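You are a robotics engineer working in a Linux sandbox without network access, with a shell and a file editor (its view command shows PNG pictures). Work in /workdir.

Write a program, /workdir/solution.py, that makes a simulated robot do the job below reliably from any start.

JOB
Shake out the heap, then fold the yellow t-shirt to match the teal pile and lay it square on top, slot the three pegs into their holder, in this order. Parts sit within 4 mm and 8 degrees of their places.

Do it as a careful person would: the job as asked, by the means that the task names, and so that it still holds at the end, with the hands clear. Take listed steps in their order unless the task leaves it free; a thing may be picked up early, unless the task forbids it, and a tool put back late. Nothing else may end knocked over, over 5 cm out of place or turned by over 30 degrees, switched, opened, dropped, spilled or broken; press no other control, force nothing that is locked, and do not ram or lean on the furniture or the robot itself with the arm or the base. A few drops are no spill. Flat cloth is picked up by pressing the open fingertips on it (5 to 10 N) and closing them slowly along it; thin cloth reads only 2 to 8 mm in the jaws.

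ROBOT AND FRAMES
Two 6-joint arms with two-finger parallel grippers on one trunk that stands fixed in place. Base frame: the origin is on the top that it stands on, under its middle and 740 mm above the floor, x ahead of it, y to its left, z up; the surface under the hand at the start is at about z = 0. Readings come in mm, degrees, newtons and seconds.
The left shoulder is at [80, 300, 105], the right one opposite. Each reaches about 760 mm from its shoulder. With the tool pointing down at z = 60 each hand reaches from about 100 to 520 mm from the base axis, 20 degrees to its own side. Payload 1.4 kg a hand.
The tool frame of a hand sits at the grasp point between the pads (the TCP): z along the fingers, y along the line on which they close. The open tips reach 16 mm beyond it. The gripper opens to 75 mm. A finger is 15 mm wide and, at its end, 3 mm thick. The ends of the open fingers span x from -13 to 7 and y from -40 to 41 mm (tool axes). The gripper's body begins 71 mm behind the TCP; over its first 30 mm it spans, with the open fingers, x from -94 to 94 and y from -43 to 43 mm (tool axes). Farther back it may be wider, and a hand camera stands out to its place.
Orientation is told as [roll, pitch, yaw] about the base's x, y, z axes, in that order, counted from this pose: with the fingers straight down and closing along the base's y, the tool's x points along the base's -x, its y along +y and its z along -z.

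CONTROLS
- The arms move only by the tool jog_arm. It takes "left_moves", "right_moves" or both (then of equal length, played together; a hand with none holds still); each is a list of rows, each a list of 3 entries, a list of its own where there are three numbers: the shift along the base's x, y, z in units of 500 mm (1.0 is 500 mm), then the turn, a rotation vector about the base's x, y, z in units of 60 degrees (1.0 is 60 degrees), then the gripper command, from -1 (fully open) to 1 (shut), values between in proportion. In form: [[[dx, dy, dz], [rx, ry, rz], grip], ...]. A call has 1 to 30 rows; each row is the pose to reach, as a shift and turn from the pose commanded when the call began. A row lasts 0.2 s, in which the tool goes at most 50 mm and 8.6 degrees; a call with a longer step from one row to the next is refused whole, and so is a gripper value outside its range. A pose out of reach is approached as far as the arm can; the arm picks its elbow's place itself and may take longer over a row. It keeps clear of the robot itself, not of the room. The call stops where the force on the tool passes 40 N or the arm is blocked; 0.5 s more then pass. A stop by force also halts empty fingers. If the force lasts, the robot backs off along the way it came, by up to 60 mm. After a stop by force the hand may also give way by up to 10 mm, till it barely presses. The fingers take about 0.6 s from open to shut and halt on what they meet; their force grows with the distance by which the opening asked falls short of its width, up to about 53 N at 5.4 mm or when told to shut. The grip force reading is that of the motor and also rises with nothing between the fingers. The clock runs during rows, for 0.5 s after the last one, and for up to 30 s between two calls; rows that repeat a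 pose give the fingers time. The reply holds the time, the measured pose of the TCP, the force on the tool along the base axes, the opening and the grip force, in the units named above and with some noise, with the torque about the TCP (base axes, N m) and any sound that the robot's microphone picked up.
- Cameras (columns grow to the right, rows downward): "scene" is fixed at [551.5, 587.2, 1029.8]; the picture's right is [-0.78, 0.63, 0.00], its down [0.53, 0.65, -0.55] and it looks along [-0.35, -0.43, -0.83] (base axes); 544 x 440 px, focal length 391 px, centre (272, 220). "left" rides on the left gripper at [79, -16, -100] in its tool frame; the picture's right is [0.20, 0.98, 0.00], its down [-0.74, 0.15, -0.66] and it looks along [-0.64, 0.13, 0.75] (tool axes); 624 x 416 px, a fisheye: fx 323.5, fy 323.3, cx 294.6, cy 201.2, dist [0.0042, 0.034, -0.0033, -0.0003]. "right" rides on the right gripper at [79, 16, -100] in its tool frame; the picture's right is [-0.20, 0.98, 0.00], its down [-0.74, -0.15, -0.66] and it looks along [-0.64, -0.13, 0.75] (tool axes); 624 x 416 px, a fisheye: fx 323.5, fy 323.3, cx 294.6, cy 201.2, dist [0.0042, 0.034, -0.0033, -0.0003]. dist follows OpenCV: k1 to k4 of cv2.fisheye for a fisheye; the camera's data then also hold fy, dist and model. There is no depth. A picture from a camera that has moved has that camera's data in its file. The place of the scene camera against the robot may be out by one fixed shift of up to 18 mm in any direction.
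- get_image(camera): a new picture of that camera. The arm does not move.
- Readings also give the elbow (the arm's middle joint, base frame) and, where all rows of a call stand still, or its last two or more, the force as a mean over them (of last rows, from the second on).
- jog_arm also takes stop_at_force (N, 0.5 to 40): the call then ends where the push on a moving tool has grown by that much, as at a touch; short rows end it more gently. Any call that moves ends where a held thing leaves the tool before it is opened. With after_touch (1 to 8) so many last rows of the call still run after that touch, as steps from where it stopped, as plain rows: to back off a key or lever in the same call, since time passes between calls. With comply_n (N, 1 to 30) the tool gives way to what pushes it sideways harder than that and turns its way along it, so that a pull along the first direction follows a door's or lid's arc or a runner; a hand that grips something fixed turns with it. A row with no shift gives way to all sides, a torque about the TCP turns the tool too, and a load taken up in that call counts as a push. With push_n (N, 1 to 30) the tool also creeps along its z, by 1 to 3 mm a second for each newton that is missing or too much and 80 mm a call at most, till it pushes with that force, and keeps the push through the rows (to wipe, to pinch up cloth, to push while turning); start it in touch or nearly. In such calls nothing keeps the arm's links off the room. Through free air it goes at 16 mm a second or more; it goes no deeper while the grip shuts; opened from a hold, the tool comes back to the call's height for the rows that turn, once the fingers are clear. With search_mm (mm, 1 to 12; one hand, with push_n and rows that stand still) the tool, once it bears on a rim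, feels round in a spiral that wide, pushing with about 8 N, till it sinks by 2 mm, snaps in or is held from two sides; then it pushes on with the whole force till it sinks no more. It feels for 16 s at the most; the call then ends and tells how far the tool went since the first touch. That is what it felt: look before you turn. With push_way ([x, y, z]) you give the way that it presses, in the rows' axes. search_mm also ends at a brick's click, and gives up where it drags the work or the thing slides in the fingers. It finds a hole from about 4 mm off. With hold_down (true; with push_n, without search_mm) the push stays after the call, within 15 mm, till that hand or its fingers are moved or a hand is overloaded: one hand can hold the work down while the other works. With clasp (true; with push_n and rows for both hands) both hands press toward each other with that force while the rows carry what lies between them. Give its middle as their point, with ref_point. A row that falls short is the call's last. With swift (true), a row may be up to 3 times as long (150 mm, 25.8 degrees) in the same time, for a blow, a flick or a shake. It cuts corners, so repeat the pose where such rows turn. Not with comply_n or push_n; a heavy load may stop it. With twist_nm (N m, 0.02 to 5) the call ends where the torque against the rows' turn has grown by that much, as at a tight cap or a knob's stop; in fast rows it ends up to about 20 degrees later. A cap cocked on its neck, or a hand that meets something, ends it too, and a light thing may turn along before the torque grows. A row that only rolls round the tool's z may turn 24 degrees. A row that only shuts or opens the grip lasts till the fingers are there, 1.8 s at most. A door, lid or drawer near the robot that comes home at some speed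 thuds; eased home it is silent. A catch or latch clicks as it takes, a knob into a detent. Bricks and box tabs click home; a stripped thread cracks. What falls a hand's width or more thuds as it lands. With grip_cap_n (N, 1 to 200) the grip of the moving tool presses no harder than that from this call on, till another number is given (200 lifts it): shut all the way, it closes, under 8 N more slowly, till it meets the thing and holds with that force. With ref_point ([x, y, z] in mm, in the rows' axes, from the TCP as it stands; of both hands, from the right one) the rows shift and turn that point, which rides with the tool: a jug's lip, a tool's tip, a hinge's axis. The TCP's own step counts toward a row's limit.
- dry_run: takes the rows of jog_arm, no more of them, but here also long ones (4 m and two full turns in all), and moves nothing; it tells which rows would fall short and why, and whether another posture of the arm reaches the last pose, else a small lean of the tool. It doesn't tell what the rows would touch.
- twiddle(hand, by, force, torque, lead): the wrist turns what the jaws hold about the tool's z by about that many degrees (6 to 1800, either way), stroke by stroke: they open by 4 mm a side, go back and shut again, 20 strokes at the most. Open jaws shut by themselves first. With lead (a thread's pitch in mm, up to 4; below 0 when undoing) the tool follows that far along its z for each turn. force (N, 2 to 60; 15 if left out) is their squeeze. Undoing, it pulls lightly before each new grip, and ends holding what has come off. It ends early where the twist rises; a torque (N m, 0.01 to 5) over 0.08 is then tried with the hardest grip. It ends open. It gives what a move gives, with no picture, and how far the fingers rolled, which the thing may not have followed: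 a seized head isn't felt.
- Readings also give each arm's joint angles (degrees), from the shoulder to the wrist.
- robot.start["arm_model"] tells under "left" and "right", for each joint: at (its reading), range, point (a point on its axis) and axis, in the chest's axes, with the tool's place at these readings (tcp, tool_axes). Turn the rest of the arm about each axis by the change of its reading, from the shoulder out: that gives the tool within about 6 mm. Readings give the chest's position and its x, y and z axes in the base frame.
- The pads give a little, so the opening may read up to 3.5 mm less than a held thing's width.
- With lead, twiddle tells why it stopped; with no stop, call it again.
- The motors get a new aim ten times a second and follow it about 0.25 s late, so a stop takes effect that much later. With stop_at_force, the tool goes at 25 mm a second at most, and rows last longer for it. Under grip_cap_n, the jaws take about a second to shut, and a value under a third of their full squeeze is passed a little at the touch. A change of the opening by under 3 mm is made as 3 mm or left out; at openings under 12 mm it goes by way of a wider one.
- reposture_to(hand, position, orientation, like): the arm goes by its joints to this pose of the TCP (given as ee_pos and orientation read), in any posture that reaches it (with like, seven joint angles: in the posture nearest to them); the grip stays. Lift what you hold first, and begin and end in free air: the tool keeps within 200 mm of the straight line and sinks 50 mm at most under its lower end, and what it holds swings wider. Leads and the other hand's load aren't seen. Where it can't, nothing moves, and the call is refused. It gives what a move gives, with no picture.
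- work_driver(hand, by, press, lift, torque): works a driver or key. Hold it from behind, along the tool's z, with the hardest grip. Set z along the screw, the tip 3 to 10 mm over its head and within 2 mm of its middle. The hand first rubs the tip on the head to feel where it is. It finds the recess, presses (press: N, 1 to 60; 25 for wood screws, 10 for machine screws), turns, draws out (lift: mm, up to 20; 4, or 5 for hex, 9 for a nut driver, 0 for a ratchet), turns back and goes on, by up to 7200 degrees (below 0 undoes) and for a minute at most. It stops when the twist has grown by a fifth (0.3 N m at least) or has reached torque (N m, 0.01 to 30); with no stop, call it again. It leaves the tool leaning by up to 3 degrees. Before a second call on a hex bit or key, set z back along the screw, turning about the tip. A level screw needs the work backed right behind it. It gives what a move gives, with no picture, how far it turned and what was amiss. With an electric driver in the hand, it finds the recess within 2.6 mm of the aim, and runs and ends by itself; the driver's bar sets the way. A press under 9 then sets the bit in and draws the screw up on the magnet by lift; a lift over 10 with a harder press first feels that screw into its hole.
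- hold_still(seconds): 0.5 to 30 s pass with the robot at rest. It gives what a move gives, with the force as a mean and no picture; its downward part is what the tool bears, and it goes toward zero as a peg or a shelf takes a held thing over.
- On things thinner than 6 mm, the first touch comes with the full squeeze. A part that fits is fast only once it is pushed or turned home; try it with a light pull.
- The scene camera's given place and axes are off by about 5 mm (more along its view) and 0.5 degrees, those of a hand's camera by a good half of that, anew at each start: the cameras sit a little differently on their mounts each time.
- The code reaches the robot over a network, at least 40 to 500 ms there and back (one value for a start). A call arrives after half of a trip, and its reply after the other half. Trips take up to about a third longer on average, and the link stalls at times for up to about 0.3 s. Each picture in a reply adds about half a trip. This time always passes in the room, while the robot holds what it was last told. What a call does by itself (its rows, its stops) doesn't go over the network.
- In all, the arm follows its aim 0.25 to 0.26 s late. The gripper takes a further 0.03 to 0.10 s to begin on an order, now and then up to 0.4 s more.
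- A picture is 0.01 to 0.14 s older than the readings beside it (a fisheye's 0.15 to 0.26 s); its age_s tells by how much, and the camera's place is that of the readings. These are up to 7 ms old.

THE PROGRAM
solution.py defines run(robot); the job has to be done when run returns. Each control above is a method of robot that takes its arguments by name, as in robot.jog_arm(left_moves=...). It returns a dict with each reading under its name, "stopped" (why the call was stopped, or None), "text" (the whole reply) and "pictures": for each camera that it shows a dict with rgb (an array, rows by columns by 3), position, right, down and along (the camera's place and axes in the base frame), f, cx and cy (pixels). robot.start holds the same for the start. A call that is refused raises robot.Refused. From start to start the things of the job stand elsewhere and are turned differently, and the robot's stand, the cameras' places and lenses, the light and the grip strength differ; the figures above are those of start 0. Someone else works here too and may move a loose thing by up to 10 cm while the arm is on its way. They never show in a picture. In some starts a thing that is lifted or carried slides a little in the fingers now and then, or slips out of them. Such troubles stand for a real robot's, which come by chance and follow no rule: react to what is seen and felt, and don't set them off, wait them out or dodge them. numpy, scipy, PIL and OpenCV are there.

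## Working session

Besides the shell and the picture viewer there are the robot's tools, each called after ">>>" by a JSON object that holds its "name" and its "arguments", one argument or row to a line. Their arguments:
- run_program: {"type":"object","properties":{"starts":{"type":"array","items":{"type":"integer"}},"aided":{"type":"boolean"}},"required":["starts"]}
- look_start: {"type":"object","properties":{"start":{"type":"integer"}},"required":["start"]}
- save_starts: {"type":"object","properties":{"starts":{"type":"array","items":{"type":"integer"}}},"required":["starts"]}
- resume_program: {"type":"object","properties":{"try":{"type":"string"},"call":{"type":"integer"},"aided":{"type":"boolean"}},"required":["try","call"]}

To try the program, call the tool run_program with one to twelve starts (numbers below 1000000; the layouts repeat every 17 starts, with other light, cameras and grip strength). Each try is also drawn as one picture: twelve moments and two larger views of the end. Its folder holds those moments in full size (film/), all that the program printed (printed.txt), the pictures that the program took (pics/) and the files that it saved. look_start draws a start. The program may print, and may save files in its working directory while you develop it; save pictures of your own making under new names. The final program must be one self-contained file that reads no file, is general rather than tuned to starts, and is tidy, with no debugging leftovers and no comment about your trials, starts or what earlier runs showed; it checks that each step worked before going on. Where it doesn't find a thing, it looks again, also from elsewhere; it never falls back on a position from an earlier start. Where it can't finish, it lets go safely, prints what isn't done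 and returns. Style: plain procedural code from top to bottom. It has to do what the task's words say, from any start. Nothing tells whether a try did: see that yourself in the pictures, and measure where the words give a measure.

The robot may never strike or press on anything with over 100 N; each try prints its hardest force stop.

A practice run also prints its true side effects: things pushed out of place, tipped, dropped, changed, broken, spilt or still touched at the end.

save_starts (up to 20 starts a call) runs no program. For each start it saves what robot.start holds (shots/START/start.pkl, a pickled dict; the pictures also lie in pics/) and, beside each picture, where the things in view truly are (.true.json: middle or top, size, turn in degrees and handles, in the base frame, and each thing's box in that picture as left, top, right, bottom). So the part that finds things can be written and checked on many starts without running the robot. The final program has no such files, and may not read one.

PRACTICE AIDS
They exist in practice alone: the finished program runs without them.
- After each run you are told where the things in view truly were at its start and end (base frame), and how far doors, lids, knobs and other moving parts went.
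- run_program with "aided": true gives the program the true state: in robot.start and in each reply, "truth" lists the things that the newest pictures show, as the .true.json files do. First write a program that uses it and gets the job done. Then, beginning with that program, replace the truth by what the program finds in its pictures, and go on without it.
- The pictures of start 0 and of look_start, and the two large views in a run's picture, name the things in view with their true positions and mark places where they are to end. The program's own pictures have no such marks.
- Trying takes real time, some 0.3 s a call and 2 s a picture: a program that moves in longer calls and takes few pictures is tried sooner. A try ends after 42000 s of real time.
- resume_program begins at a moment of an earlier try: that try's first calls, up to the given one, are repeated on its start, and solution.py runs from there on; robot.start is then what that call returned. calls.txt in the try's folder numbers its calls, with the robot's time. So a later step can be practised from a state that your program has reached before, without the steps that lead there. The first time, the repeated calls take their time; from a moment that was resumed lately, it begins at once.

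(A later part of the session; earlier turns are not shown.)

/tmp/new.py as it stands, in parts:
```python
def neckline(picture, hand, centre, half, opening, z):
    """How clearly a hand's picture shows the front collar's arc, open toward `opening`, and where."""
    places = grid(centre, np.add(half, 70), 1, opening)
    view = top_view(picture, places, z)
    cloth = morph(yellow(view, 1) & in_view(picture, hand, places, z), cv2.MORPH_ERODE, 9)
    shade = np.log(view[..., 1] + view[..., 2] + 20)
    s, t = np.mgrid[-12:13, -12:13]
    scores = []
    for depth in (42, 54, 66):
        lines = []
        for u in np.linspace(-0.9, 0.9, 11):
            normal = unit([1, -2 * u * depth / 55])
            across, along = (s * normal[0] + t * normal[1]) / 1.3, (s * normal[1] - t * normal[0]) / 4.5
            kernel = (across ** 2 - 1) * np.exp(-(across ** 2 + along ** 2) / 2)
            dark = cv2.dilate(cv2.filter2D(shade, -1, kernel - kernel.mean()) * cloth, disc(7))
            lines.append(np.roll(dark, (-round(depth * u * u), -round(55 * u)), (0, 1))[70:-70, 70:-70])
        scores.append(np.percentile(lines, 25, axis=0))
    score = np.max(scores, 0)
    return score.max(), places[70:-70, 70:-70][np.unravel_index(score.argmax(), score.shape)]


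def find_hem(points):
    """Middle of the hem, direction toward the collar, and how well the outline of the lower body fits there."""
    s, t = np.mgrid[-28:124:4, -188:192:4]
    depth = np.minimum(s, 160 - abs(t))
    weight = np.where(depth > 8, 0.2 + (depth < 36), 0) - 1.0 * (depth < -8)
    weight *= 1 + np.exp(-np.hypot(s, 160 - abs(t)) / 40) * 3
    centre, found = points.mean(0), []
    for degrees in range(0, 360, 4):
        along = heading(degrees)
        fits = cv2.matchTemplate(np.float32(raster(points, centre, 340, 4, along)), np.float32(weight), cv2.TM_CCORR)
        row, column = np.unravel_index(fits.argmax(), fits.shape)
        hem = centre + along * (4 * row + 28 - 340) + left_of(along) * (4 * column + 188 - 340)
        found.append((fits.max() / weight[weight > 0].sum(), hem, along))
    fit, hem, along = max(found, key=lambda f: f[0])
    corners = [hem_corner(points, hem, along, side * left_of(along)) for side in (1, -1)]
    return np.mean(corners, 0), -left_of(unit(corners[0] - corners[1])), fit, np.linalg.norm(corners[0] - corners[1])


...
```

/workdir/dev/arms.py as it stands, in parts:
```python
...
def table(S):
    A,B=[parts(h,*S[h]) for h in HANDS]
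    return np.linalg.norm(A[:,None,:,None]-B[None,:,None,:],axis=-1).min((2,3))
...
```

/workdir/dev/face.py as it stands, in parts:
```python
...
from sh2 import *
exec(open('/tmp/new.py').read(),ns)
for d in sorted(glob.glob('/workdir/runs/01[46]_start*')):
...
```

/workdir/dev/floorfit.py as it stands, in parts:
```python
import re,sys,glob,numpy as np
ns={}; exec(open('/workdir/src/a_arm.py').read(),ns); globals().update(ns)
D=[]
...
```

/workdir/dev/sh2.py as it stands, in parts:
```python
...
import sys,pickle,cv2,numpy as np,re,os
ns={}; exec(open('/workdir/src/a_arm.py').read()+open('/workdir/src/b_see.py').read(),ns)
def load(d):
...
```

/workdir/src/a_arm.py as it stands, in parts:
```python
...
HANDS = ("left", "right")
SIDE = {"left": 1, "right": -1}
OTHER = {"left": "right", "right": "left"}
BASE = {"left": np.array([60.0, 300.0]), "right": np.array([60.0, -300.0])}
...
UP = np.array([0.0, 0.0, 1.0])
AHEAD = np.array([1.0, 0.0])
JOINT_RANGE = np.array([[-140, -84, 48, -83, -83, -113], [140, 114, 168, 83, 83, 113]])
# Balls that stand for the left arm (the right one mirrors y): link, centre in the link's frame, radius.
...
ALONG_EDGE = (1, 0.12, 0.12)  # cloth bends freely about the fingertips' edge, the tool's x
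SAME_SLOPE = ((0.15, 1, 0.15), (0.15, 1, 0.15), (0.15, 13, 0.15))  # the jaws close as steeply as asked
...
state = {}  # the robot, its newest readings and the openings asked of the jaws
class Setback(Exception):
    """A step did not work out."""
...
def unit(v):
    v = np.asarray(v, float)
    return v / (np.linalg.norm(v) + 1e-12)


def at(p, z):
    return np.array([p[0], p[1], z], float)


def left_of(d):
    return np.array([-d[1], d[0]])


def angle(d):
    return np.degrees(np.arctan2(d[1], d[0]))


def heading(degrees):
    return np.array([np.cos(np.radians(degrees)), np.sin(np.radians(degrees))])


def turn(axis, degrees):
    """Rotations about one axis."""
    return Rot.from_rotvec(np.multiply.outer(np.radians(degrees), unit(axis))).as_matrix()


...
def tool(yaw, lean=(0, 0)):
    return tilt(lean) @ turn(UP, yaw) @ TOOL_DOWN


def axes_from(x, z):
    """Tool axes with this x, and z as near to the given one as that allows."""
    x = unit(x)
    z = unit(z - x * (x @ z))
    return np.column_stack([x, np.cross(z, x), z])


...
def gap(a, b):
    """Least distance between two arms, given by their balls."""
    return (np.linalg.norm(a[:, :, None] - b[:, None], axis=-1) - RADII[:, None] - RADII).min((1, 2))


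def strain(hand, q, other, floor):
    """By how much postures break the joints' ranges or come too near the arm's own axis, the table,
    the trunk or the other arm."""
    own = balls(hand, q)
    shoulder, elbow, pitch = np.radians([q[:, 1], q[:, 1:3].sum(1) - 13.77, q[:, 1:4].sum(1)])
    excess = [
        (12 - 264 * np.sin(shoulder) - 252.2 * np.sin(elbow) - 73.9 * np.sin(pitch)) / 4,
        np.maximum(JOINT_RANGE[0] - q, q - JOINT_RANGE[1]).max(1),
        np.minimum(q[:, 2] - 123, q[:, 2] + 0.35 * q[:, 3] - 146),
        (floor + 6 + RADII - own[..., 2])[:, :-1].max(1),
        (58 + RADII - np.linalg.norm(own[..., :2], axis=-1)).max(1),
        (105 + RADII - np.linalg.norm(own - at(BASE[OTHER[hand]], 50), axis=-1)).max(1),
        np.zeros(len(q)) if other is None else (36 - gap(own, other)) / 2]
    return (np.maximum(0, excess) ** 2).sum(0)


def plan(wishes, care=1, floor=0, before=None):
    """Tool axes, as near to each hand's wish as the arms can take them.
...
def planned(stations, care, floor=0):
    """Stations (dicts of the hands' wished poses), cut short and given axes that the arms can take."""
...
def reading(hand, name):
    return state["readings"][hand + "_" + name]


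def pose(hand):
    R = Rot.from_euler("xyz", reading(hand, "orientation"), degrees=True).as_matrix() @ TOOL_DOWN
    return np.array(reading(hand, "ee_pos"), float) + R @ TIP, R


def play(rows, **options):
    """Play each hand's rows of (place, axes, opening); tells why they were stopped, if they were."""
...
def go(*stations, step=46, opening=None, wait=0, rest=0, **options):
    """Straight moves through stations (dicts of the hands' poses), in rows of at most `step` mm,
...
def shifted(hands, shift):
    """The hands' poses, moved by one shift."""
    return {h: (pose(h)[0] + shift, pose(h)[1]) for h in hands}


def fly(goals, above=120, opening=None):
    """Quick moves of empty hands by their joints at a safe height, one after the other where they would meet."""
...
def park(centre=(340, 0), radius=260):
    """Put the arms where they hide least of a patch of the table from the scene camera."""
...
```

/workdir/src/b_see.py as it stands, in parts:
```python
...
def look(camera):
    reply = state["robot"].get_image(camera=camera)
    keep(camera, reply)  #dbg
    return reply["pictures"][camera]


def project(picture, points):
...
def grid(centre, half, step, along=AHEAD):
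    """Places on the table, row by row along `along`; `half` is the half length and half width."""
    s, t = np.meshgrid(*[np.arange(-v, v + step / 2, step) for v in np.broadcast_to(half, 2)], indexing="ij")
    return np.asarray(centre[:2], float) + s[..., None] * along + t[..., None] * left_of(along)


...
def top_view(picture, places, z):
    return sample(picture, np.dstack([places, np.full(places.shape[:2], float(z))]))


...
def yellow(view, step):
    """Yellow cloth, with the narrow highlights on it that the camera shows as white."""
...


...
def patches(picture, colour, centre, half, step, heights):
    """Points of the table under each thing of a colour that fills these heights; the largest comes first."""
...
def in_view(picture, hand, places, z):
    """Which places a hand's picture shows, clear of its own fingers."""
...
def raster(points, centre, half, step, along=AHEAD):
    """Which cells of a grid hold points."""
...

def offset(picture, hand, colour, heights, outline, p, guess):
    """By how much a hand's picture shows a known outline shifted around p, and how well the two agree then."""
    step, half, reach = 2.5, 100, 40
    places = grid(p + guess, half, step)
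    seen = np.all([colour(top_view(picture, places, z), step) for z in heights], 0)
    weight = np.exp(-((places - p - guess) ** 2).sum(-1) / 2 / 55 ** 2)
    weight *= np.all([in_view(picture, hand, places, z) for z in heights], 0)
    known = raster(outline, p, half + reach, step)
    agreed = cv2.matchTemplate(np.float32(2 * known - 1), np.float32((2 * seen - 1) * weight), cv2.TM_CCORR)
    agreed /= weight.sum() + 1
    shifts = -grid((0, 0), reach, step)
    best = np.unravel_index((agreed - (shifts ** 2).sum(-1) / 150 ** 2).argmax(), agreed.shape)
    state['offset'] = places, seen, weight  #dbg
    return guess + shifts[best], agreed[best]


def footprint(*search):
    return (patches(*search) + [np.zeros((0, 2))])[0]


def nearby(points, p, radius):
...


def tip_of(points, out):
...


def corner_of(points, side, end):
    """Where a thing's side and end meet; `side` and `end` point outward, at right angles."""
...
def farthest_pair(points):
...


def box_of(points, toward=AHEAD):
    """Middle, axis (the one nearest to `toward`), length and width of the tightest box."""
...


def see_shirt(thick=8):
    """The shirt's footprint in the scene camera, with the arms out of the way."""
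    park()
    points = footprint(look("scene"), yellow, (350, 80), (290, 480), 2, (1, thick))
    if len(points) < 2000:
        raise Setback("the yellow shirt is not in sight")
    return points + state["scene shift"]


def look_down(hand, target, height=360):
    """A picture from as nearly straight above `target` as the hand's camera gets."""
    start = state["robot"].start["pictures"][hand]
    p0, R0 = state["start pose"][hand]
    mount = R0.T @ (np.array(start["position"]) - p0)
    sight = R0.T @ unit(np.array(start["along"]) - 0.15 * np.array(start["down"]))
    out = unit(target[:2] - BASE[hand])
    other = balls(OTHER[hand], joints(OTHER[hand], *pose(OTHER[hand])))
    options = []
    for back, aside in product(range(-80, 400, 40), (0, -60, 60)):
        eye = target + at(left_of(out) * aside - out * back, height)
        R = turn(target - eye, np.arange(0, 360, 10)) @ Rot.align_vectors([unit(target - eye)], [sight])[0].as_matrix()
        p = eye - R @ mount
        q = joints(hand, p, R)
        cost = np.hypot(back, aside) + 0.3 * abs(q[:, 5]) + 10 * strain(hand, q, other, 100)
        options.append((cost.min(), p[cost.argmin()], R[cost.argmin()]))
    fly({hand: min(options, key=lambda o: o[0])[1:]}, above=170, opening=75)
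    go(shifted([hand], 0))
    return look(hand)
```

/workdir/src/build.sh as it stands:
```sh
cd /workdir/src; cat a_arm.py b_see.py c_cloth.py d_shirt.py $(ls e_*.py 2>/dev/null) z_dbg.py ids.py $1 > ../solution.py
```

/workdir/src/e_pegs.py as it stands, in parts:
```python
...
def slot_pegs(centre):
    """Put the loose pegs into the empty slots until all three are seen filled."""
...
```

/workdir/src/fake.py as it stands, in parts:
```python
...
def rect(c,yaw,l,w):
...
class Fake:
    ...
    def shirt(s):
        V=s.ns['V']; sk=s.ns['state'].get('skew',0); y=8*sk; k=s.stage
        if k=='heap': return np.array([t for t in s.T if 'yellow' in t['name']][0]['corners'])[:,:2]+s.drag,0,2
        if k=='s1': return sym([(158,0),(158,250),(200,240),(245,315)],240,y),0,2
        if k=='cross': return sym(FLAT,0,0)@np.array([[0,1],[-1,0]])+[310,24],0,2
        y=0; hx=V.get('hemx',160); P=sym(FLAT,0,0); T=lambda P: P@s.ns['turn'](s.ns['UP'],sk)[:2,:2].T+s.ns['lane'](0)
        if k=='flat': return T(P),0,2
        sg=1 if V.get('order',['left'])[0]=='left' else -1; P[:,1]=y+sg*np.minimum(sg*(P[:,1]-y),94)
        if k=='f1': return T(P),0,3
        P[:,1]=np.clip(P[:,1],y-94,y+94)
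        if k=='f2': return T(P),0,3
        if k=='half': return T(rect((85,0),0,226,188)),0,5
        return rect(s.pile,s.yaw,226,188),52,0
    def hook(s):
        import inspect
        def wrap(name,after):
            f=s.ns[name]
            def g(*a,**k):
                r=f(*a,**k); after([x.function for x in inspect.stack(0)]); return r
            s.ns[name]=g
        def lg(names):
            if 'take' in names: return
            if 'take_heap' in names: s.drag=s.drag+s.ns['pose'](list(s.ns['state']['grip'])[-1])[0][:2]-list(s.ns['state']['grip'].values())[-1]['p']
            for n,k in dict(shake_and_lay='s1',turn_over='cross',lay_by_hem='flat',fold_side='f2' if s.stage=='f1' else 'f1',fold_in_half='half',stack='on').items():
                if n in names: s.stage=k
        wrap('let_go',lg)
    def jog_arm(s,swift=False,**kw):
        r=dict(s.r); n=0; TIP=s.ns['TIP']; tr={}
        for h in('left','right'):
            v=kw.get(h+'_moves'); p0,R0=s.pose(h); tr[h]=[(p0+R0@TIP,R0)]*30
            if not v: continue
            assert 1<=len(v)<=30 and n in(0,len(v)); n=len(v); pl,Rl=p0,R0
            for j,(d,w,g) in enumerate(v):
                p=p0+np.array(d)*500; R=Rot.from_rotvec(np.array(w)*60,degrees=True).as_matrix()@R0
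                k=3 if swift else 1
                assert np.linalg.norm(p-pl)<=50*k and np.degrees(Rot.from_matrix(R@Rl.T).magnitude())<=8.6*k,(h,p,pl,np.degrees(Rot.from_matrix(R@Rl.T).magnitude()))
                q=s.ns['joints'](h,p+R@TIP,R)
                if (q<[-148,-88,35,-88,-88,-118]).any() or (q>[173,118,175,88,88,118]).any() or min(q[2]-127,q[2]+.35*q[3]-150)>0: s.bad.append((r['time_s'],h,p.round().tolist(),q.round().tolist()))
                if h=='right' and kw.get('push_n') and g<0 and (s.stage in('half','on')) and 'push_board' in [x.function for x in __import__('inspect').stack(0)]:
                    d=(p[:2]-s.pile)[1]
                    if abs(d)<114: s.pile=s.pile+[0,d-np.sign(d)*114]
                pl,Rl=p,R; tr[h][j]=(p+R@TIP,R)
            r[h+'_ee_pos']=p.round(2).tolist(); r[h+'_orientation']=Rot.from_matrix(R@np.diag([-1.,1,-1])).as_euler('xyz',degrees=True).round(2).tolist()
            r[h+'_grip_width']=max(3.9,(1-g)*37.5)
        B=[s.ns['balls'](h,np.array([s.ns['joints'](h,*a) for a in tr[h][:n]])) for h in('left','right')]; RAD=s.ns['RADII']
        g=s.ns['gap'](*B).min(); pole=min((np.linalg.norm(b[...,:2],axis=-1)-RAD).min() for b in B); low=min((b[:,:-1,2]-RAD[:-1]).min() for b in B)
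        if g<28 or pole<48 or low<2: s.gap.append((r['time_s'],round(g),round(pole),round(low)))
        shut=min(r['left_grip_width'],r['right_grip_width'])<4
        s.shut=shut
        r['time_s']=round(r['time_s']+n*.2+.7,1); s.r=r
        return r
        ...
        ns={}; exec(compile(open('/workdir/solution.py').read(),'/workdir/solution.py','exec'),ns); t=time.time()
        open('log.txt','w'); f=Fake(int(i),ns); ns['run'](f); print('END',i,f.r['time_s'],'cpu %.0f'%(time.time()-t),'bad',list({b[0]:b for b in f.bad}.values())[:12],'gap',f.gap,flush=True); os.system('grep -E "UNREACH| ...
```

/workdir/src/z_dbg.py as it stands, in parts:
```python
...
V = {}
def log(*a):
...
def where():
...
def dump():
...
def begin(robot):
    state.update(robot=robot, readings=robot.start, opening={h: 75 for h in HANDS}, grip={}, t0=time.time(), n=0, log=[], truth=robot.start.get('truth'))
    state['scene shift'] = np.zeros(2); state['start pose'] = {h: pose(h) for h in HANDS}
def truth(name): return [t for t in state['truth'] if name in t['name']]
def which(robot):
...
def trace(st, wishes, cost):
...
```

View /tmp/a.jpg

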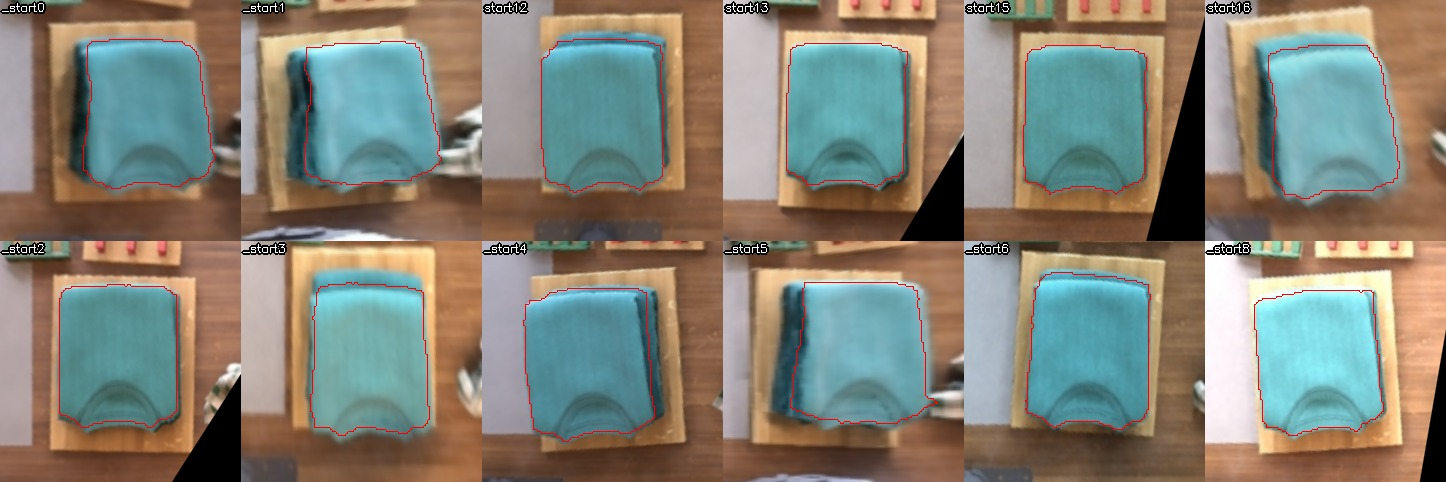

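```bash
cd /workdir; python - <<'E'
s=open('src/a_arm.py').read()
s=s.replace("JOINT_RANGE = np.array([[-140, -84, 48,","JOINT_RANGE = np.array([[-140, -84, 28,")
s=s.replace('''        np.minimum(q[:, 2] - 123, q[:, 2] + 0.35 * q[:, 3] - 146),
''','''        np.minimum(q[:, 2] - 123, q[:, 2] + 0.35 * q[:, 3] - 146),
        (50 - q[:, 2]) / 12,
''')
s=s.replace('''(36 - gap(own, other)) / 2]''','''(40 - gap(own, other)) / 2]''')
open('src/a_arm.py','w').write(s)

s=open('src/b_see.py').read()
a=s.index('def offset('); b=s.index('def footprint(')
s=s[:a]+'''def offset(picture, hand, colour, heights, outline, p, guess):
    """By how much a hand's picture shows a known outline shifted around p, and how well the two agree then."""
    step, half, reach = 2.5, 100, 45
    places = grid(p + guess, half, step)
    seen = np.all([colour(top_view(picture, places, z), step) for z in heights], 0)
    weight = np.exp(-((places - p - guess) ** 2).sum(-1) / 2 / 55 ** 2)
    weight *= np.all([in_view(picture, hand, places, z) for z in heights], 0)
    known = raster(outline, p, half + reach, step)
    agreed = cv2.matchTemplate(np.float32(2 * known - 1), np.float32((2 * seen - 1) * weight), cv2.TM_CCORR)
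    agreed /= weight.sum() + 1
    shifts = -grid((0, 0), reach, step)
    best = np.unravel_index((agreed - (shifts ** 2).sum(-1) / 150 ** 2).argmax(), agreed.shape)
    return guess + shifts[best], agreed[best]


'''+s[b:]
a=s.index('def see_shirt('); b=s.index('def look_down(')
s=s[:a]+'''def see_shirt(thick=6):
    """The shirt's footprint in the scene camera, with the arms out of the way."""
    park()
    points = footprint(look("scene"), yellow, (350, 60), (300, 560), 2, (thick / 2,))
    if len(points) < 2000:
        raise Setback("the yellow shirt is not in sight")
    return points


'''+s[b:]
new=open('/tmp/new.py').read()
s=s.rstrip()+'\n\n\n'+new[:new.index('def find_hem')].rstrip()+'\n\n\n'
open('src/b_see.py','w').write(s)
E
cat > src/c_cloth.py <<'E'
# ---------------------------------------------------------------- holding cloth

HOVER = 55  # how far the hand stands back to look at what it is to pinch


def held(hand):
    return state["opening"][hand] == 0 and reading(hand, "grip_width") > 0.8


def spot(outline, p, inward, depth, camera=None):
    """A place to pinch, `depth` mm in from the point p on the edge of the cloth that covers `outline`.

    `camera` is the side on which the hand's camera is to be, if it matters.
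    """
    return {"outline": outline, "seen": p, "inward": unit(inward), "depth": depth, "camera": camera}


def edge_spot(outline, corner, side, end, back, depth, slant=0, camera=None):
    """On the edge that faces `side`, `back` mm from its corner with the edge that faces `end`;
    the pinch goes in by `slant` degrees askew, toward the diagonal."""
    return spot(outline, corner - end * back, -heading(slant) @ [side, end], depth, camera)


def pinch_axes(spots, slope):
    """Tool axes for closing across each edge, with the inner fingertip raised by `slope` degrees."""
    options = []
    for turns in product((0, 180), repeat=len(spots)):
        wishes = {}
        for (h, s), extra in zip(spots.items(), turns):
            R = tool(angle(s["inward"]) + 90 + extra, s["inward"] * slope)
            if s["camera"] is None or R[:2, 0] @ s["camera"] > 0:
                wishes[h] = np.array([at(s["p"] - R[:2, 2] * HOVER / 2, HOVER), at(s["p"] - s["inward"] * 4, 8),
                                      at(s["p"] + s["inward"] * s["depth"], 3)]), R
        if len(wishes) == len(spots):
            options.append(plan(wishes, SAME_SLOPE))
    axes, cost = min(options, key=lambda o: o[1])
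    trace({h: (at(s['p'], 3), axes[h]) for h, s in spots.items()}, None, cost)  #dbg
    return axes


def jaws(s, R):
    """The line from the outer to the inner fingertip for a pinch at this spot."""
    across = R[:, 1] * np.sign(R[:2, 1] @ s["inward"])
    return across * min(75, (s["depth"] + 14) / np.hypot(*across[:2]))


def sag(R):
    """How much lower than they read the fingertips hang as the tool pitches."""
    return 16 * abs(R[2, 0])


def over(spots, axes, height, back=0):
    """Poses with the lower fingertip this high over each spot."""
    poses = {}
    for h, s in spots.items():
        R, line = axes[h], jaws(s, axes[h])
        middle = s["p"] + s["inward"] * s["depth"] - line[:2] / 2 - R[:2, 2] * back
        poses[h] = at(middle, height + abs(line[2]) / 2 + sag(R)), R
    return poses


def correct(hand, s, thick):
    """Find a spot in its hand's picture: first the outline around it, then the very edge."""
    picture, heights = look(hand), (thick / 2 + 0.6 * sag(pose(hand)[1]),)
    shift, agreed = offset(picture, hand, yellow, heights, s["outline"], s["seen"], s["p"] - s["seen"])
    log('  refine', hand, s['seen'].round(), 'guess', (s['p'] - s['seen']).round(), 'shift', shift.round(), 'agreed', round(float(agreed), 2))  #dbg
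    if agreed < 0.65:
        raise Setback("the cloth is not where it was seen")
    places = grid(s["seen"] + shift, (12, 6), 1, s["inward"])
    rows = yellow(top_view(picture, places, heights[0]), 1).mean(1) > 0.4
    if rows.any() and in_view(picture, hand, places[:rows.argmax() + 1], heights[0]).mean() > 0.7:
        s["seen"] = s["seen"] + s["inward"] * (rows.argmax() - 12)
        log('    snap', rows.argmax() - 12)  #dbg
    s["p"], s["camera"] = s["seen"] + shift, pose(hand)[1][:2, 0]
    state["shift"][hand] = 0.4 * state["shift"][hand] + 0.6 * shift


def aim(spots, thick, slope, above):
    """Bring the open hands over the spots and correct these by the hands' cameras; gives the tool axes."""
    axes = pinch_axes(spots, slope)
    for _ in range(3):
        state["opening"].update({h: np.linalg.norm(jaws(s, axes[h])) for h, s in spots.items()})
        fly(over(spots, axes, HOVER, HOVER / 2), above)
        before = {h: s["p"] for h, s in spots.items()}
        for h, s in spots.items():
            correct(h, s, thick)
        moved = max(np.linalg.norm(s["p"] - before[h]) for h, s in spots.items())
        if moved > 5:
            axes = pinch_axes(spots, slope)
        if moved < 30:
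            break
    return axes


def pinch(spots, thick, slope, above):
    """Set one fingertip inside each edge and sweep the edge against it with the other."""
    axes = aim(spots, thick, slope, above)
    go(over(spots, axes, thick + 16), over(spots, axes, 3), step=24)
    rows = {}
    for h, s in spots.items():
        (p, R), line = pose(h), jaws(s, axes[h])
        closing = line * [1, 1, -np.sign(line[2])] / 2
        rows[h] = [(p + closing * (1 - share), R, state["opening"][h] * share)
                   for share in (1, 1, 1, 1, 0.8, 0.6, 0.4, 0.2, 0, 0)]
    play(rows, push_n=7, push_way=[0, 0, -1])
    if V['pics']: [look(h) for h in spots]  #dbg
    for h, s in spots.items():
        state["grip"][h] = dict(s, pose=pose(h), point=s["seen"] + s["inward"] * s["depth"])


def take(spots, thick=6, slope=6, above=110, least=0.8):
    """Pinch the cloth at these spots, deeper where a hand gets less than `least` mm of it."""
    spots = {h: dict(s, p=s["seen"] + state["shift"][h]) for h, s in spots.items()}
    for attempt in range(3):
        pinch(spots, thick, slope, above)
        spots = {h: dict(s, depth=s["depth"] + 7) for h, s in spots.items()
                 if reading(h, "grip_width") < (least if attempt < 2 else 0.8)}
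        if not spots:
            return
        log('MISS', list(spots))  #dbg
        let_go({h: -s["inward"] * 20 for h, s in spots.items()})
    raise Setback("the fingers do not get hold of the cloth")


def carry(stations, care=ALONG_EDGE, floor=0, **options):
    """Move with cloth in the hands and check that it is still there."""
    route = planned(stations, care, floor)
    for _ in range(2):
        stopped = go(*route, **options)
        if not all(held(h) for h in route[0]):
            raise Setback("the cloth slipped from the fingers")
        if not stopped:
            return
        away = [sum(np.linalg.norm(p - pose(h)[0]) for h, (p, _) in station.items()) for station in route]
        route = route[np.argmin(away):]
    raise Setback("the arm was stopped: " + stopped)


def let_go(sweeps, gap=16):
    """Open the hands and brush the pinched edges flat, each along its sweep."""
    if V['pics']: [look(h) for h in sweeps]  #dbg
    raised = {h: (pose(h)[0] + UP * abs(pose(h)[1][2, 1]) * gap / 2, pose(h)[1]) for h in sweeps}
    route = planned([{h: (p + at(sweeps[h] * share, rise), R) for h, (p, R) in raised.items()}
                     for share, rise in ((1, 4), (1.3, 60))], 1)
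    state["opening"].update({h: reading(h, "grip_width") + gap for h in sweeps})
    go(raised, *route, step=28, wait=3)


def put_down():
    """Set down what cloth the hands still hold, in the free space ahead if it is in the air."""
    holding = [h for h in HANDS if held(h)]
    if holding and max(pose(h)[0][2] for h in holding) > 45:
        high = max(pose(h)[0][2] for h in HANDS)
        places = {h: np.array([400, 60 + SIDE[h] * 130]) for h in HANDS}
        go(*planned([{h: (at(places[h], z), tool(0)) for h in HANDS} for z in (max(high, 100), 35)], 0.3))
    if holding:
        let_go({h: np.zeros(2) for h in holding}, 30)


def span():
    return np.linalg.norm(pose("left")[0] - pose("right")[0])


def midpoint():
    return (pose("left")[0] + pose("right")[0])[:2] / 2


def facing():
    """The heading at right angles to the line between the hands."""
    return angle(-left_of(pose("left")[0] - pose("right")[0]))


def tension():
    across = unit(pose("left")[0] - pose("right")[0])
    return (np.array(reading("right", "wrist_force")) - reading("left", "wrist_force")) @ across / 2


def follow(hand, rotation, lean):
    """Tool axes that keep the fingertips' edge along the pinched cloth, turned by `rotation` since the pinch;
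    `lean` is how far the fingertips point toward the cloth."""
    grip = state["grip"][hand]
    inward = at(grip["inward"], 0)
    edge = np.cross(UP, inward)
    edge *= np.sign(edge @ grip["pose"][1][:, 0])
    return axes_from(rotation @ edge, rotation @ inward * np.tan(np.radians(lean)) - UP)


def pair(centre, z, yaw):
    """Both hands as far apart as they pinched, about a centre, and turned with the cloth to face `yaw`."""
    left, right = [state["grip"][h]["pose"][0] for h in HANDS]
    line, half = at(left_of(heading(yaw)), 0), np.linalg.norm(left - right) / 2 + 2
    swing = turn(UP, angle(line) - angle(left - right))
    return {h: (at(centre, z) + SIDE[h] * half * line, follow(h, swing, 0)) for h in HANDS}


def fold(line, out, rise, end, lean, brush, sweep):
    """Turn the held cloth over, like a page, about a line; `out` points from the line toward the hands,
    which roll with the cloth by `sweep` degrees."""
    hinge = at(left_of(out), 0)
    apart = np.sign((pose("left")[0] - pose("right")[0]) @ hinge) * hinge
    stations = [{} for _ in range(10)]
    for h, grip in state["grip"].items():
        radius = (grip["point"] - line[h]) @ out
        start = pose(h)[0]
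        goal = at(grip["point"] + grip["p"] - grip["seen"] - 2 * radius * out, end) + SIDE[h] * apart * 3
        log('  fold', h, 'radius', round(radius), 'start', start.round(), 'goal', goal.round())  #dbg
        for station, t in zip(stations, np.linspace(0.1, 1, 10)):
            station[h] = (start + (goal - start) * (1 - np.cos(np.pi * t)) / 2 + UP * radius * rise * np.sin(np.pi * t),
                          follow(h, turn(hinge, -sweep * t), 6 + (lean - 6) * t))
    carry(stations, step=34)
    let_go({h: -brush * (g["inward"] - 2 * out * (g["inward"] @ out)) for h, g in state["grip"].items()})


E
cat > src/d_shirt.py <<'E'
# ---------------------------------------------------------------- shaking out

def choose_lane(pile):
    """The shirt is laid out straight ahead, or askew by as much as keeps its sleeve off the things on the right."""
    picture = look_down("right", np.array([440, pile[1] + 90, 0]), 300)
    found = [points for colour in (green, red) for points in patches(picture, colour, (490, -300), (60, 250), 2, (10,))
             if len(points) > 120]
    state["skew"] = np.clip((np.concatenate(found + [[[0, -400]]])[:, 1].max() + 275) / 7.4, 0, 13)
    log('  skew', state['skew'], [f[:, 1].max() for f in found if len(f)])  #dbg


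def lane(distance):
    """The point of the shirt's middle line that lies this far from the hem."""
    return np.array([V['hemx'], 1.5 * state["skew"]]) + distance * heading(state["skew"])


def reach(hand, p):
    return np.linalg.norm(p + state["shift"][hand] - BASE[hand])


def see_heap(centre):
    """The heap's footprint as the left hand sees it from above, in the scene camera's terms."""
    for height in (340, 400):
        picture = look_down("left", at(centre + state["shift"]["left"], 0), height)
        points = footprint(picture, yellow, centre, 320, 1.5, (1, 6))
        if len(points) < 2000:
            raise Setback("the shirt is not where it was seen")
        centre = box_of(points)[0] - state["shift"]["left"]
        u, v = project(picture, np.column_stack([points, np.ones(len(points))]))
        if v.min() > 6:
            break
    return points - state["shift"]["left"]


def take_heap(points, corner_first):
    """Pinch the heap at the two points of its outline that lie farthest apart, or else at the corner nearest to
    the robot and the point farthest from that. What is out of reach is dragged nearer first."""
    for _ in range(4):
        if np.linalg.norm(np.subtract(*farthest_pair(points))) < 320:
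            points = see_heap(box_of(points)[0])
        ends = farthest_pair(points)
        if corner_first:
            corner = tip_of(points, -AHEAD)
            ends = corner, max(ends, key=lambda p: np.linalg.norm(p - corner))
        ends = dict(zip(HANDS, sorted(ends, key=lambda p: -p[1])))
        spots = {h: spot(points, p, ends[OTHER[h]] - p, 27, -AHEAD) for h, p in ends.items()}
        far = max(HANDS, key=lambda h: reach(h, ends[h]))
        if reach(far, ends[far]) < 585:
            return take(spots, above=160)
        hand = min(HANDS, key=lambda h: reach(h, ends[far]))
        take({hand: spots[far]}, above=160)
        (p, R), toward = pose(hand), unit(BASE[far] - ends[far])
        goal = p[:2] + toward * (reach(far, ends[far]) - 545)
        carry([{hand: (at(q, z), R)} for q, z in ((p, 22), (goal, 22), (goal, 12))])
        let_go({hand: -spots[far]["inward"] * 22})
        points = see_shirt()
    raise Setback("the shirt is out of reach")


def shake_and_lay():
    """Hang the shirt between the hands, pull it taut, shake it and draw it flat onto the table."""
    def hands(x, z):
        return {h: (np.array([x, 8 * state["skew"] + SIDE[h] * half, z]), tool(0)) for h in HANDS}

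    care = (0.2, 1, 0.2)
    half = max(span() / 2, 125)
    carry([shifted(HANDS, UP * 130), hands(380, 430)], care)
    excess = 0
    while half < 240:
        before, step = span() / 2, min(35 if half < 180 else 25, 249 - half)
        half = before + step
        carry([hands(380, 430)], care)
        excess += max(0, half - span() / 2)
        half = span() / 2
        log('span', span(), 'tension', tension(), 'excess', excess)  #dbg
        if half - before < step * 0.6 or tension() > 7:
            break
    half -= min(excess, 25) + 3
    jerk = np.array([60, 0, -40])
    play({h: [(p + jerk * k, R, 0) for k in (0, 1, 0, 1, 0)]
          for h, (p, R) in planned([hands(380, 430)], care)[-1].items()}, swift=True)
    carry([hands(222, 360)], care, rest=1)
    carry([hands(x, z) for x, z in ((247, 330), (318, 251), (434, 134), (520, 45), (548, 16))], care)
    let_go({h: np.array([6.0, SIDE[h] * 22]) for h in HANDS}, 24)


def hem_corner(points, hem, along, side):
    near = nearby(points, hem + side * 150 + along * 10, 50)
    return corner_of(np.vstack([near, hem + side * 130 + along * 30]), side, -along)


def find_hem(points, expected):
    """Middle of the hem, direction toward the collar, and how well the outline of the lower body fits there;
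    a direction near the expected one counts for more."""
    s, t = np.mgrid[-28:124:4, -188:192:4]
    depth = np.minimum(s, 160 - abs(t))
    weight = np.where(depth > 8, 0.2 + (depth < 36), 0) - 1.0 * (depth < -8)
    weight *= 1 + 3 * np.exp(-np.hypot(s, 160 - abs(t)) / 40)
    centre, found = points.mean(0), []
    for along in map(heading, range(0, 360, 4)):
        fits = cv2.matchTemplate(np.float32(raster(points, centre, 340, 4, along)), np.float32(weight), cv2.TM_CCORR)
        row, column = np.unravel_index(fits.argmax(), fits.shape)
        hem = centre + along * (4 * row + 28 - 340) + left_of(along) * (4 * column + 188 - 340)
        found.append((fits.max() / weight[weight > 0].sum() + 0.05 * (along @ expected > 0.94), hem, along))
    fit, hem, along = max(found, key=lambda f: f[0])
    left, right = [hem_corner(points, hem, along, side * left_of(along)) for side in (1, -1)]
    log('  hem', ((left + right) / 2).round(), angle(along).round(), angle(-left_of(left - right)).round(1), 'fit', round(float(fit), 2), 'width', np.linalg.norm(left - right).round(), 'length', ((points - hem) @ along).max().round())  #dbg
    return (left + right) / 2, -left_of(unit(left - right)), fit


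def middle_line(points, hem, along):
    """Hem and direction of a shirt that lies at full length, by its two sides, and whether it lies flat."""
    s, t = (points - hem) @ along, (points - hem) @ left_of(along)
    levels = np.arange(30, 200, 20)
    sides = np.array([np.percentile(np.append(t[abs(s - level) < 6], 0), [0.5, 99.5]) for level in levels])
    slope, aside = np.polyfit(levels, sides.mean(1), 1)
    hem, along = hem + left_of(along) * aside, unit(along + left_of(along) * slope)
    s, t = (points - hem) @ along, (points - hem) @ left_of(along)
    filled = 4 * ((abs(t) < 120) & (s > 200) & (s < 380)).sum() / (240 * 180)
    width = np.percentile(np.ptp(sides, axis=1), 30)
    log('  line', hem.round(), angle(along).round(1), 'width', width.round(), 'length', s.max().round(), 'filled', filled.round(2))  #dbg
    return hem, along, s.max() > 412 and filled > 0.97 and width > 292


def front_is_up(points, hem, along, flat):
    """The front collar shows at the top of a flat shirt whose front is up, or on the flap that has fallen over
    the back of one that does not lie at full length."""
    centre = hem + along * (((points - hem) @ along).max() - 85) + state["shift"]["left"]
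    picture = look_down("left", at(centre, 0), 260)
    score = neckline(picture, "left", centre, (50 if flat else 65, 50), along if flat else -along, 8)[0]
    log('  neckline', round(float(score), 2), 'flat', flat)  #dbg
    return (score > 1.1) == flat


def hang_by_hem(points, hem, along, yaw, goal, goal_yaw):
    """Pinch the hem at its corners, with the hands facing `yaw`, and lift the shirt to hang over a goal."""
    side = left_of(along) * np.sign(along @ heading(yaw))
    camera = None if abs(yaw - goal_yaw) < 45 and goal_yaw < 45 else heading(yaw + (90 if abs(yaw) < 45 else 180 - yaw))
    slants = {"left": 0, "right": 20 if camera is not None and abs(yaw) < 45 else 0}
    take({h: edge_spot(points, hem_corner(points, hem, along, SIDE[h] * side), -along, SIDE[h] * side,
                       23 - slants[h] / 2, 25, slants[h], camera) for h in HANDS})
    start, yaw = midpoint(), facing()
    return [pair(start + (goal - start) * share, z, yaw + (min(goal_yaw, 15) - yaw) * turned)
            for share, turned, z in ((0.03, 0, 120), (0.2, 0.2, 260), (0.5, 0.6, 390), (1, 1, 425))]


def lay_in_lane(points, hem, along, yaw):
    """Hang the shirt by its hem and draw it flat onto the table, hem toward the robot."""
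    skew = state["skew"]
    carry(hang_by_hem(points, hem, along, yaw, lane(435), skew), rest=2)
    carry([pair(lane(s), z, skew) for s, z in ((435, 370), (352, 300), (228, 195), (112, 90), (46, 32), (21, 10))], step=40)
    let_go({h: -26 * heading(skew - SIDE[h] * 11) for h in HANDS})


def lay_crosswise(points, hem, along, yaw):
    """Lay the shirt with its hem along the middle, where either hand reaches either corner."""
    carry(hang_by_hem(points, hem, along, yaw, np.array([380, midpoint_of(hem)]), 90) +
          [pair((x, y), z, turned) for x, y, z, turned in ((380, 130, 410, 35), (360, 220, 340, 60), (325, 200, 230, 80),
                                                           (310, 110, 90, 90), (310, 45, 12, 90))])
    let_go({h: np.array([-5 * SIDE[h], -26]) for h in HANDS})


def midpoint_of(hem):
    return np.clip(hem[1], 0, 90)


def shake_out():
    """Shake the shirt and lay it by its hem until it lies flat in the lane with its back up."""
    expected, front_up, shakes, lays = np.zeros(2), None, 0, 0
    for _ in range(V['tries']):
        points = see_shirt()
        hem, along, fit = find_hem(points, expected)
        corners = [hem + side * 135 * left_of(along) for side in (1, -1)]
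        yaws = [yaw for yaw, taken in ((angle(along), corners), (angle(-along), corners[::-1]))
                if abs(yaw) < 112 and all(150 < reach(h, p) < 590 for h, p in zip(HANDS, taken))]
        try:
            if fit < 0.95 or not yaws or not state["shaken"]:
                take_heap(points, shakes % 2 == 1)
                shakes, expected, front_up = shakes + 1, AHEAD, None
                shake_and_lay()
                state["shaken"] = True
                continue
            hem, along, flat = middle_line(points, hem, along)
            if flat or front_up is None:
                front_up = front_is_up(points, hem, along, flat)
            in_lane = np.linalg.norm(hem - lane(0)) < 70 and along @ heading(state["skew"]) > 0.975
            if in_lane and not front_up and (flat or lays >= 2):
                return points, hem, along
            right_way = [yaw for yaw in yaws if (along @ heading(yaw) < 0) == front_up]
            if right_way:
                lay_in_lane(points, hem, along, right_way[0])
                expected, front_up, lays = heading(state["skew"]), False, lays + 1
            else:
                lay_crosswise(points, hem, along, yaws[0])
                expected, front_up = left_of(AHEAD), True if along @ heading(yaws[0]) < 0 else front_up
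        except Setback as setback:
            print("Trying again, as", setback)
            log('SETBACK', setback)  #dbg
            put_down()
    raise Setback("the shirt does not come to lie flat")


# ---------------------------------------------------------------- folding

def fold_side(points, hem, along, hand, widths):
    """Fold the side and sleeve that lie toward this hand onto the shirt's back, `widths` from its middle
    at the chest and at the hem."""
    out, s = SIDE[hand] * left_of(along), (points - hem) @ along
    sleeve = spot(points, tip_of(points[(s > 275) & (s < 375)], out), -out, V['sdepth'], -AHEAD)
    corner = edge_spot(points, hem_corner(points, hem, along, out), out, -along, V['sback'], V['hdepth'], V['sslant'], -AHEAD)
    take({hand: sleeve, OTHER[hand]: corner})
    fold({hand: hem + out * (widths[0] + V['in_top']), OTHER[hand]: hem + out * (widths[1] + V['in_hem'])},
         out, V['rise'], 12, V['trail'], V['brush'], 180)


def edges(points, hem, along, hand):
    """How far the side toward this hand lies from the shirt's middle, at the chest and at the hem."""
    s, t = (points - hem) @ along, SIDE[hand] * (points - hem) @ left_of(along)
    found = np.array([np.percentile(np.append(t[abs(s - level) < 35], 0), 99.5) for level in (325, 45)])
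    log('  edges', hand, found.round())  #dbg
    return found


def fold_sides(points, hem, along, width):
    """Fold the shirt to a strip of this width; the second fold makes up for part of the first one's error."""
    widths = np.full(2, width / 2)
    for hand in V['order']:
        fold_side(points, hem, along, hand, widths)
        points = see_shirt(14)
        error = edges(points, hem, along, hand) - width / 2
        if abs(error).max() > V['serr']:
            raise Setback("a side of the shirt did not fold over as it should")
        widths = width / 2 - 0.6 * np.clip(error, -20, 20)
    edges(points, hem, along, V['order'][0])  #dbg
    return points


def fold_in_half(points, along, length):
    """Lay the hem over the shoulders, so that the shirt becomes this long."""
    s, t = points @ along, points @ left_of(along)
    middles = [np.mean(np.percentile(t[abs(s - s.min() - level) < 30], [1, 99])) for level in (60, 330)]
    along = unit(along + left_of(along) * (middles[1] - middles[0]) / 270)
    end = points[s < s.min() + 70]
    take({h: edge_spot(points, corner_of(end, SIDE[h] * left_of(along), -along), SIDE[h] * left_of(along), -along,
                       V['cback'], V['cdepth'], V['cslant'], V['ccam'] * AHEAD) for h in HANDS}, thick=12, slope=V['cslope'], least=V['cleast'])
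    line = tip_of(points, along) - along * (length - V['loss'])
    fold({h: line for h in HANDS}, -along, V['crise'], V['cend'], V['clean'], V['cdepth'], V['csweep'])
    points = see_shirt(30)
    box = box_of(points, along)
    log('  packet', box[0].round(), angle(box[1]).round(1), box[2].round(), box[3].round(), 'fill', (4 * len(points) / box[2] / box[3]).round(2))  #dbg
    return points, box


# ---------------------------------------------------------------- the pile

PILE_TOP = 50
PILE_HEIGHTS = (12, PILE_TOP)
ROUNDING = 13  # by how much the pile's round edges make its footprint smaller than it is
LONGEST, SHORTEST = 782, 166  # how far from their axes the arms reach with the shirt hanging from them


def see_pile():
    """Footprint and box of the teal pile in the scene camera."""
    for radius in (200, 300):
        park((300, -400), radius)
        points = footprint(look("scene"), teal, (300, -400), 330, 2, PILE_HEIGHTS)
        if len(points) > 6000:
            centre, axis, length, width = box_of(points)
            log('  pile', centre.round(), angle(axis).round(1), length.round(), width.round())  #dbg
            return points, (centre, axis, length + ROUNDING, width + ROUNDING)
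    raise Setback("the teal pile is not in sight")


def within_reach(places):
    """The nearest places for both hands, as far apart as before, that the arms can take."""
    x, y = (places["right"] - at(BASE["right"], 0))[:2]
    shift = np.array([max(0, np.sqrt(max(0, SHORTEST ** 2 - y ** 2)) - x), 0, 0])
    x, y, z = places["left"] + shift - at(BASE["left"], 105)
    longest = 20 + np.sqrt((LONGEST - 20) ** 2 - z ** 2)
    shift[1] = max(0, -y - np.sqrt(longest ** 2 - x ** 2))
    return {h: p + shift for h, p in places.items()}


def shifts_at_pile(outline, ends):
    """How far each hand finds the pile from where the scene camera shows it, when it is over its end place."""
    shifts = {}
    for hand in HANDS:
        guess, out = state["shift"][hand], unit(ends[hand] - BASE[hand])
        for _ in range(2):
            place = ends[hand] + guess
            place = at(place - out * max(0, np.linalg.norm(place - BASE[hand]) - LONGEST + 15), PILE_TOP + 50)
            wish = tool(angle(out), out * 60) if hand == "left" else tool(-115)
            fly({hand: (place, plan({hand: (place, wish)})[0][hand])}, 150, 0)
            floor = 0.6 * sag(pose(hand)[1])
            shift, agreed = offset(look(hand), hand, teal, np.add(PILE_HEIGHTS, floor), outline, ends[hand], guess)
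            log('  pile shift', hand, 'guess', guess.round(), 'shift', shift.round(), 'agreed', round(float(agreed), 2))  #dbg
            moved, guess = np.linalg.norm(shift - guess), shift
            if moved < 35:
                break
        if agreed < 0.7:
            raise Setback("the teal pile is not where it was seen")
        shifts[hand] = shift
        out_of_the_way(hand)
    return shifts


def out_of_the_way(hand):
    fly({hand: (np.array([330, SIDE[hand] * 150, 150]), tool(0))}, 150)


def stack(points, packet):
    """Lift the folded shirt by its fold and draw it onto the pile, which turns its collar to the top."""
    middle, along, length, _ = packet
    left, s = left_of(along), (points - middle) @ along
    corners = {h: corner_of(points[s < -length / 2 + 80], SIDE[h] * left, -along) for h in HANDS}
    spots = {"left": edge_spot(points, corners["left"], left, -along, *V['pleft'], -AHEAD),
             "right": edge_spot(points, corners["right"], -along, -left, *V['pright'], left - along)}
    outline, (centre, axis, _, _) = see_pile()

    def on_pile(p):
        return centre + axis * (V['pout'] - (p - middle) @ along) + left_of(axis) * ((p - middle) @ left)

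    shifts = shifts_at_pile(outline, {h: on_pile(s["seen"] + s["inward"] * s["depth"]) for h, s in spots.items()})
    take(spots, thick=26, slope=V['pslope'], least=V['pleast'])
    starts = {h: pose(h)[0][:2] for h in HANDS}
    ends = {h: on_pile(state["grip"][h]["point"]) + shifts[h] + SIDE[h] * V['ptaut'] * left_of(axis) for h in HANDS}
    hang = length / 2 - np.mean([(state["grip"][h]["point"] - middle) @ along for h in HANDS])
    top, drag = PILE_TOP + hang + V['pclear'], V['pdrag']
    log('  stack', {h: (starts[h].round(), ends[h].round()) for h in HANDS}, 'span', span().round(), np.linalg.norm(ends['left'] - ends['right']).round(), 'hang', round(hang))  #dbg

    def station(share, shift, z, roll, lean=75):
        """A share of the way to the pile, with the shirt rolled over by so many degrees."""
        rotation = turn(UP, share * (angle(axis) - angle(along))) @ turn(at(left, 0), roll)
        places = within_reach({h: at(starts[h] + (ends[h] - starts[h]) * share + shift,
                                     z + V['psag'] * (h == "left") * min(1, roll / 90)) for h in HANDS})
        return {h: (places[h], follow(h, rotation, lean if h == "left" else V['plean'])) for h in HANDS}

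    carry([station(0, along * 5, 50, 15, 30), station(0, along * 20, hang * 0.6, 55, 50), station(0, along * 20, hang + 10, 85),
           station(0.1, 0, top, 90), station(0.7, -axis * 60, top, 90), station(1, -axis * (hang + drag), top, 90)], step=V['pcarry'], rest=3)
    for c in ('scene', *HANDS): look(c)  #dbg
    lay = [station(1, -axis * back * (hang + drag), PILE_TOP + z * hang, roll) for back, z, roll in V['ppath']]
    carry(lay + [station(1, 0, PILE_TOP + V['pend'], 180)], floor=PILE_TOP - 25, step=V['pstep'])
    for c in ('scene', *HANDS): look(c)  #dbg
    brushes = {h: -(g["inward"] - 2 * along * (g["inward"] @ along)) * V['pbrush'] for h, g in state["grip"].items()}
    let_go({"left": brushes["left"]}, V['pgap'])
    if np.linalg.norm(pose("right")[0][:2] - ends["right"]) > 6:
        carry([{"right": (at(ends["right"], PILE_TOP + V['pend']), pose("right")[1])}], step=15)
    let_go({"right": brushes["right"]}, V['pgap'])
    out_of_the_way("left")
    return outline, centre, axis


E
cat > src/job17.py <<'E'
def survey(hand, p, z=0, height=360):
    look_down(hand, at(p, z), height)
def job():
    outline, pile = see_pile()
    choose_lane(pile[0])
    try:
        points, hem, along = shake_out()
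        points = fold_sides(points, hem, along, pile[3] - V['wless'])
        survey('right', hem + along * 250, height=330)
        points, packet = fold_in_half(points, along, pile[2] - V['lless'])
        survey('left', packet[0], 15, 260)
        stack(points, packet)
        survey('right', pile[0], 60, 260); park((300, -450), 200); look('scene')
    except Setback as e:
        log('STOPPED', e); print('STOPPED', e); look('scene'); put_down(); park()
    if V['pegs']: slot_pegs(pile[0] + [220, 20])
def run(robot):
    begin(robot); V.update(VAR[which(robot)]); log(V)
    try: job()
    except Setback as e: log('STOPPED', e); print('STOPPED', e); look('scene')
    finally: dump()
DEF = dict(trace=0, pics=0, pegs=0, tries=6, hemx=160, order=('left', 'right'), sdepth=22, sback=20, hdepth=23, sslant=15, in_top=9, in_hem=12, rise=.75, trail=25, brush=22,
    serr=70, wless=6, lless=5, cslant=10, ccam=-1, cback=18, cdepth=26, cslope=12, cleast=2, crise=.7, cend=22, loss=10, clean=10, csweep=0,
    pleft=(24, 32, 10), pright=(20, 34, 25), pslope=20, pleast=3, pout=0, ptaut=2, pclear=15, pdrag=15, psag=18, plean=10, pcarry=30,
    ppath=((.82, .9, 100), (.52, .63, 120), (.22, .32, 150), (.05, .14, 172)), pend=16, pstep=26, pbrush=34, pgap=18,
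    tpush=2, delta=8.5)
VAR = {i: dict(DEF, **v) for i, v in {
 1: dict(), 4: dict(), 8: dict(), 13: dict(), 15: dict(), 16: dict(), 12: dict(), 2: dict(), 3: dict(), 5: dict(), 0: dict(), 6: dict()}.items()}
E
python - <<'E'
s=open('/workdir/src/z_dbg.py').read()
s=s.replace("state['scene shift'] = np.zeros(2);","state.update(shift={h: np.zeros(2) for h in HANDS}, shaken=False);")
open('/workdir/src/z_dbg.py','w').write(s)
s=open('/workdir/src/fake.py').read()
s=s.replace("turn_over='cross',lay_by_hem='flat'","lay_crosswise='cross',lay_in_lane='flat'")
s=s.replace("if k=='half': return T(rect((85,0),0,226,188)),0,5","if k=='half': return T(rect((318,0),0,222,184)),0,5")
s=s.replace("        wrap('let_go',lg)","        wrap('let_go',lg)\n        s.ns['neckline']=lambda *a: (0 if s.stage!='s1' or s.ns['V']['A'] else 3,None)")
s=s.replace("f=Fake(int(i),ns); ns['run'](f)","f=Fake(int(i),ns); ns['V']['A']=int(i)%17 in (0,2,3,5,6,7,9,10,11,14); ns['run'](f)")
s=s.replace("[-148,-88,35,","[-148,-88,24,").replace('UNREACH|NO |STOP','SETBACK|STOP')
open('/workdir/src/fake.py','w').write(s)
E
sh src/build.sh job17.py; python src/fake.py 1 2 12 0
```

```text
END 1 181.5 cpu 12 bad [] gap [(86.6, 70, 47, 74), (159.9, 24, 59, 96), (169.7, 23, 69, 40)]
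END 2 212.1 cpu 14 bad [] gap [(117.5, 69, 44, 77), (189.6, 21, 51, 106)]
END 12 181.5 cpu 14 bad [] gap [(80.2, 51, 47, 95)]
END 0 209.6 cpu 15 bad [] gap [(106.3, 52, 47, 96)]
```

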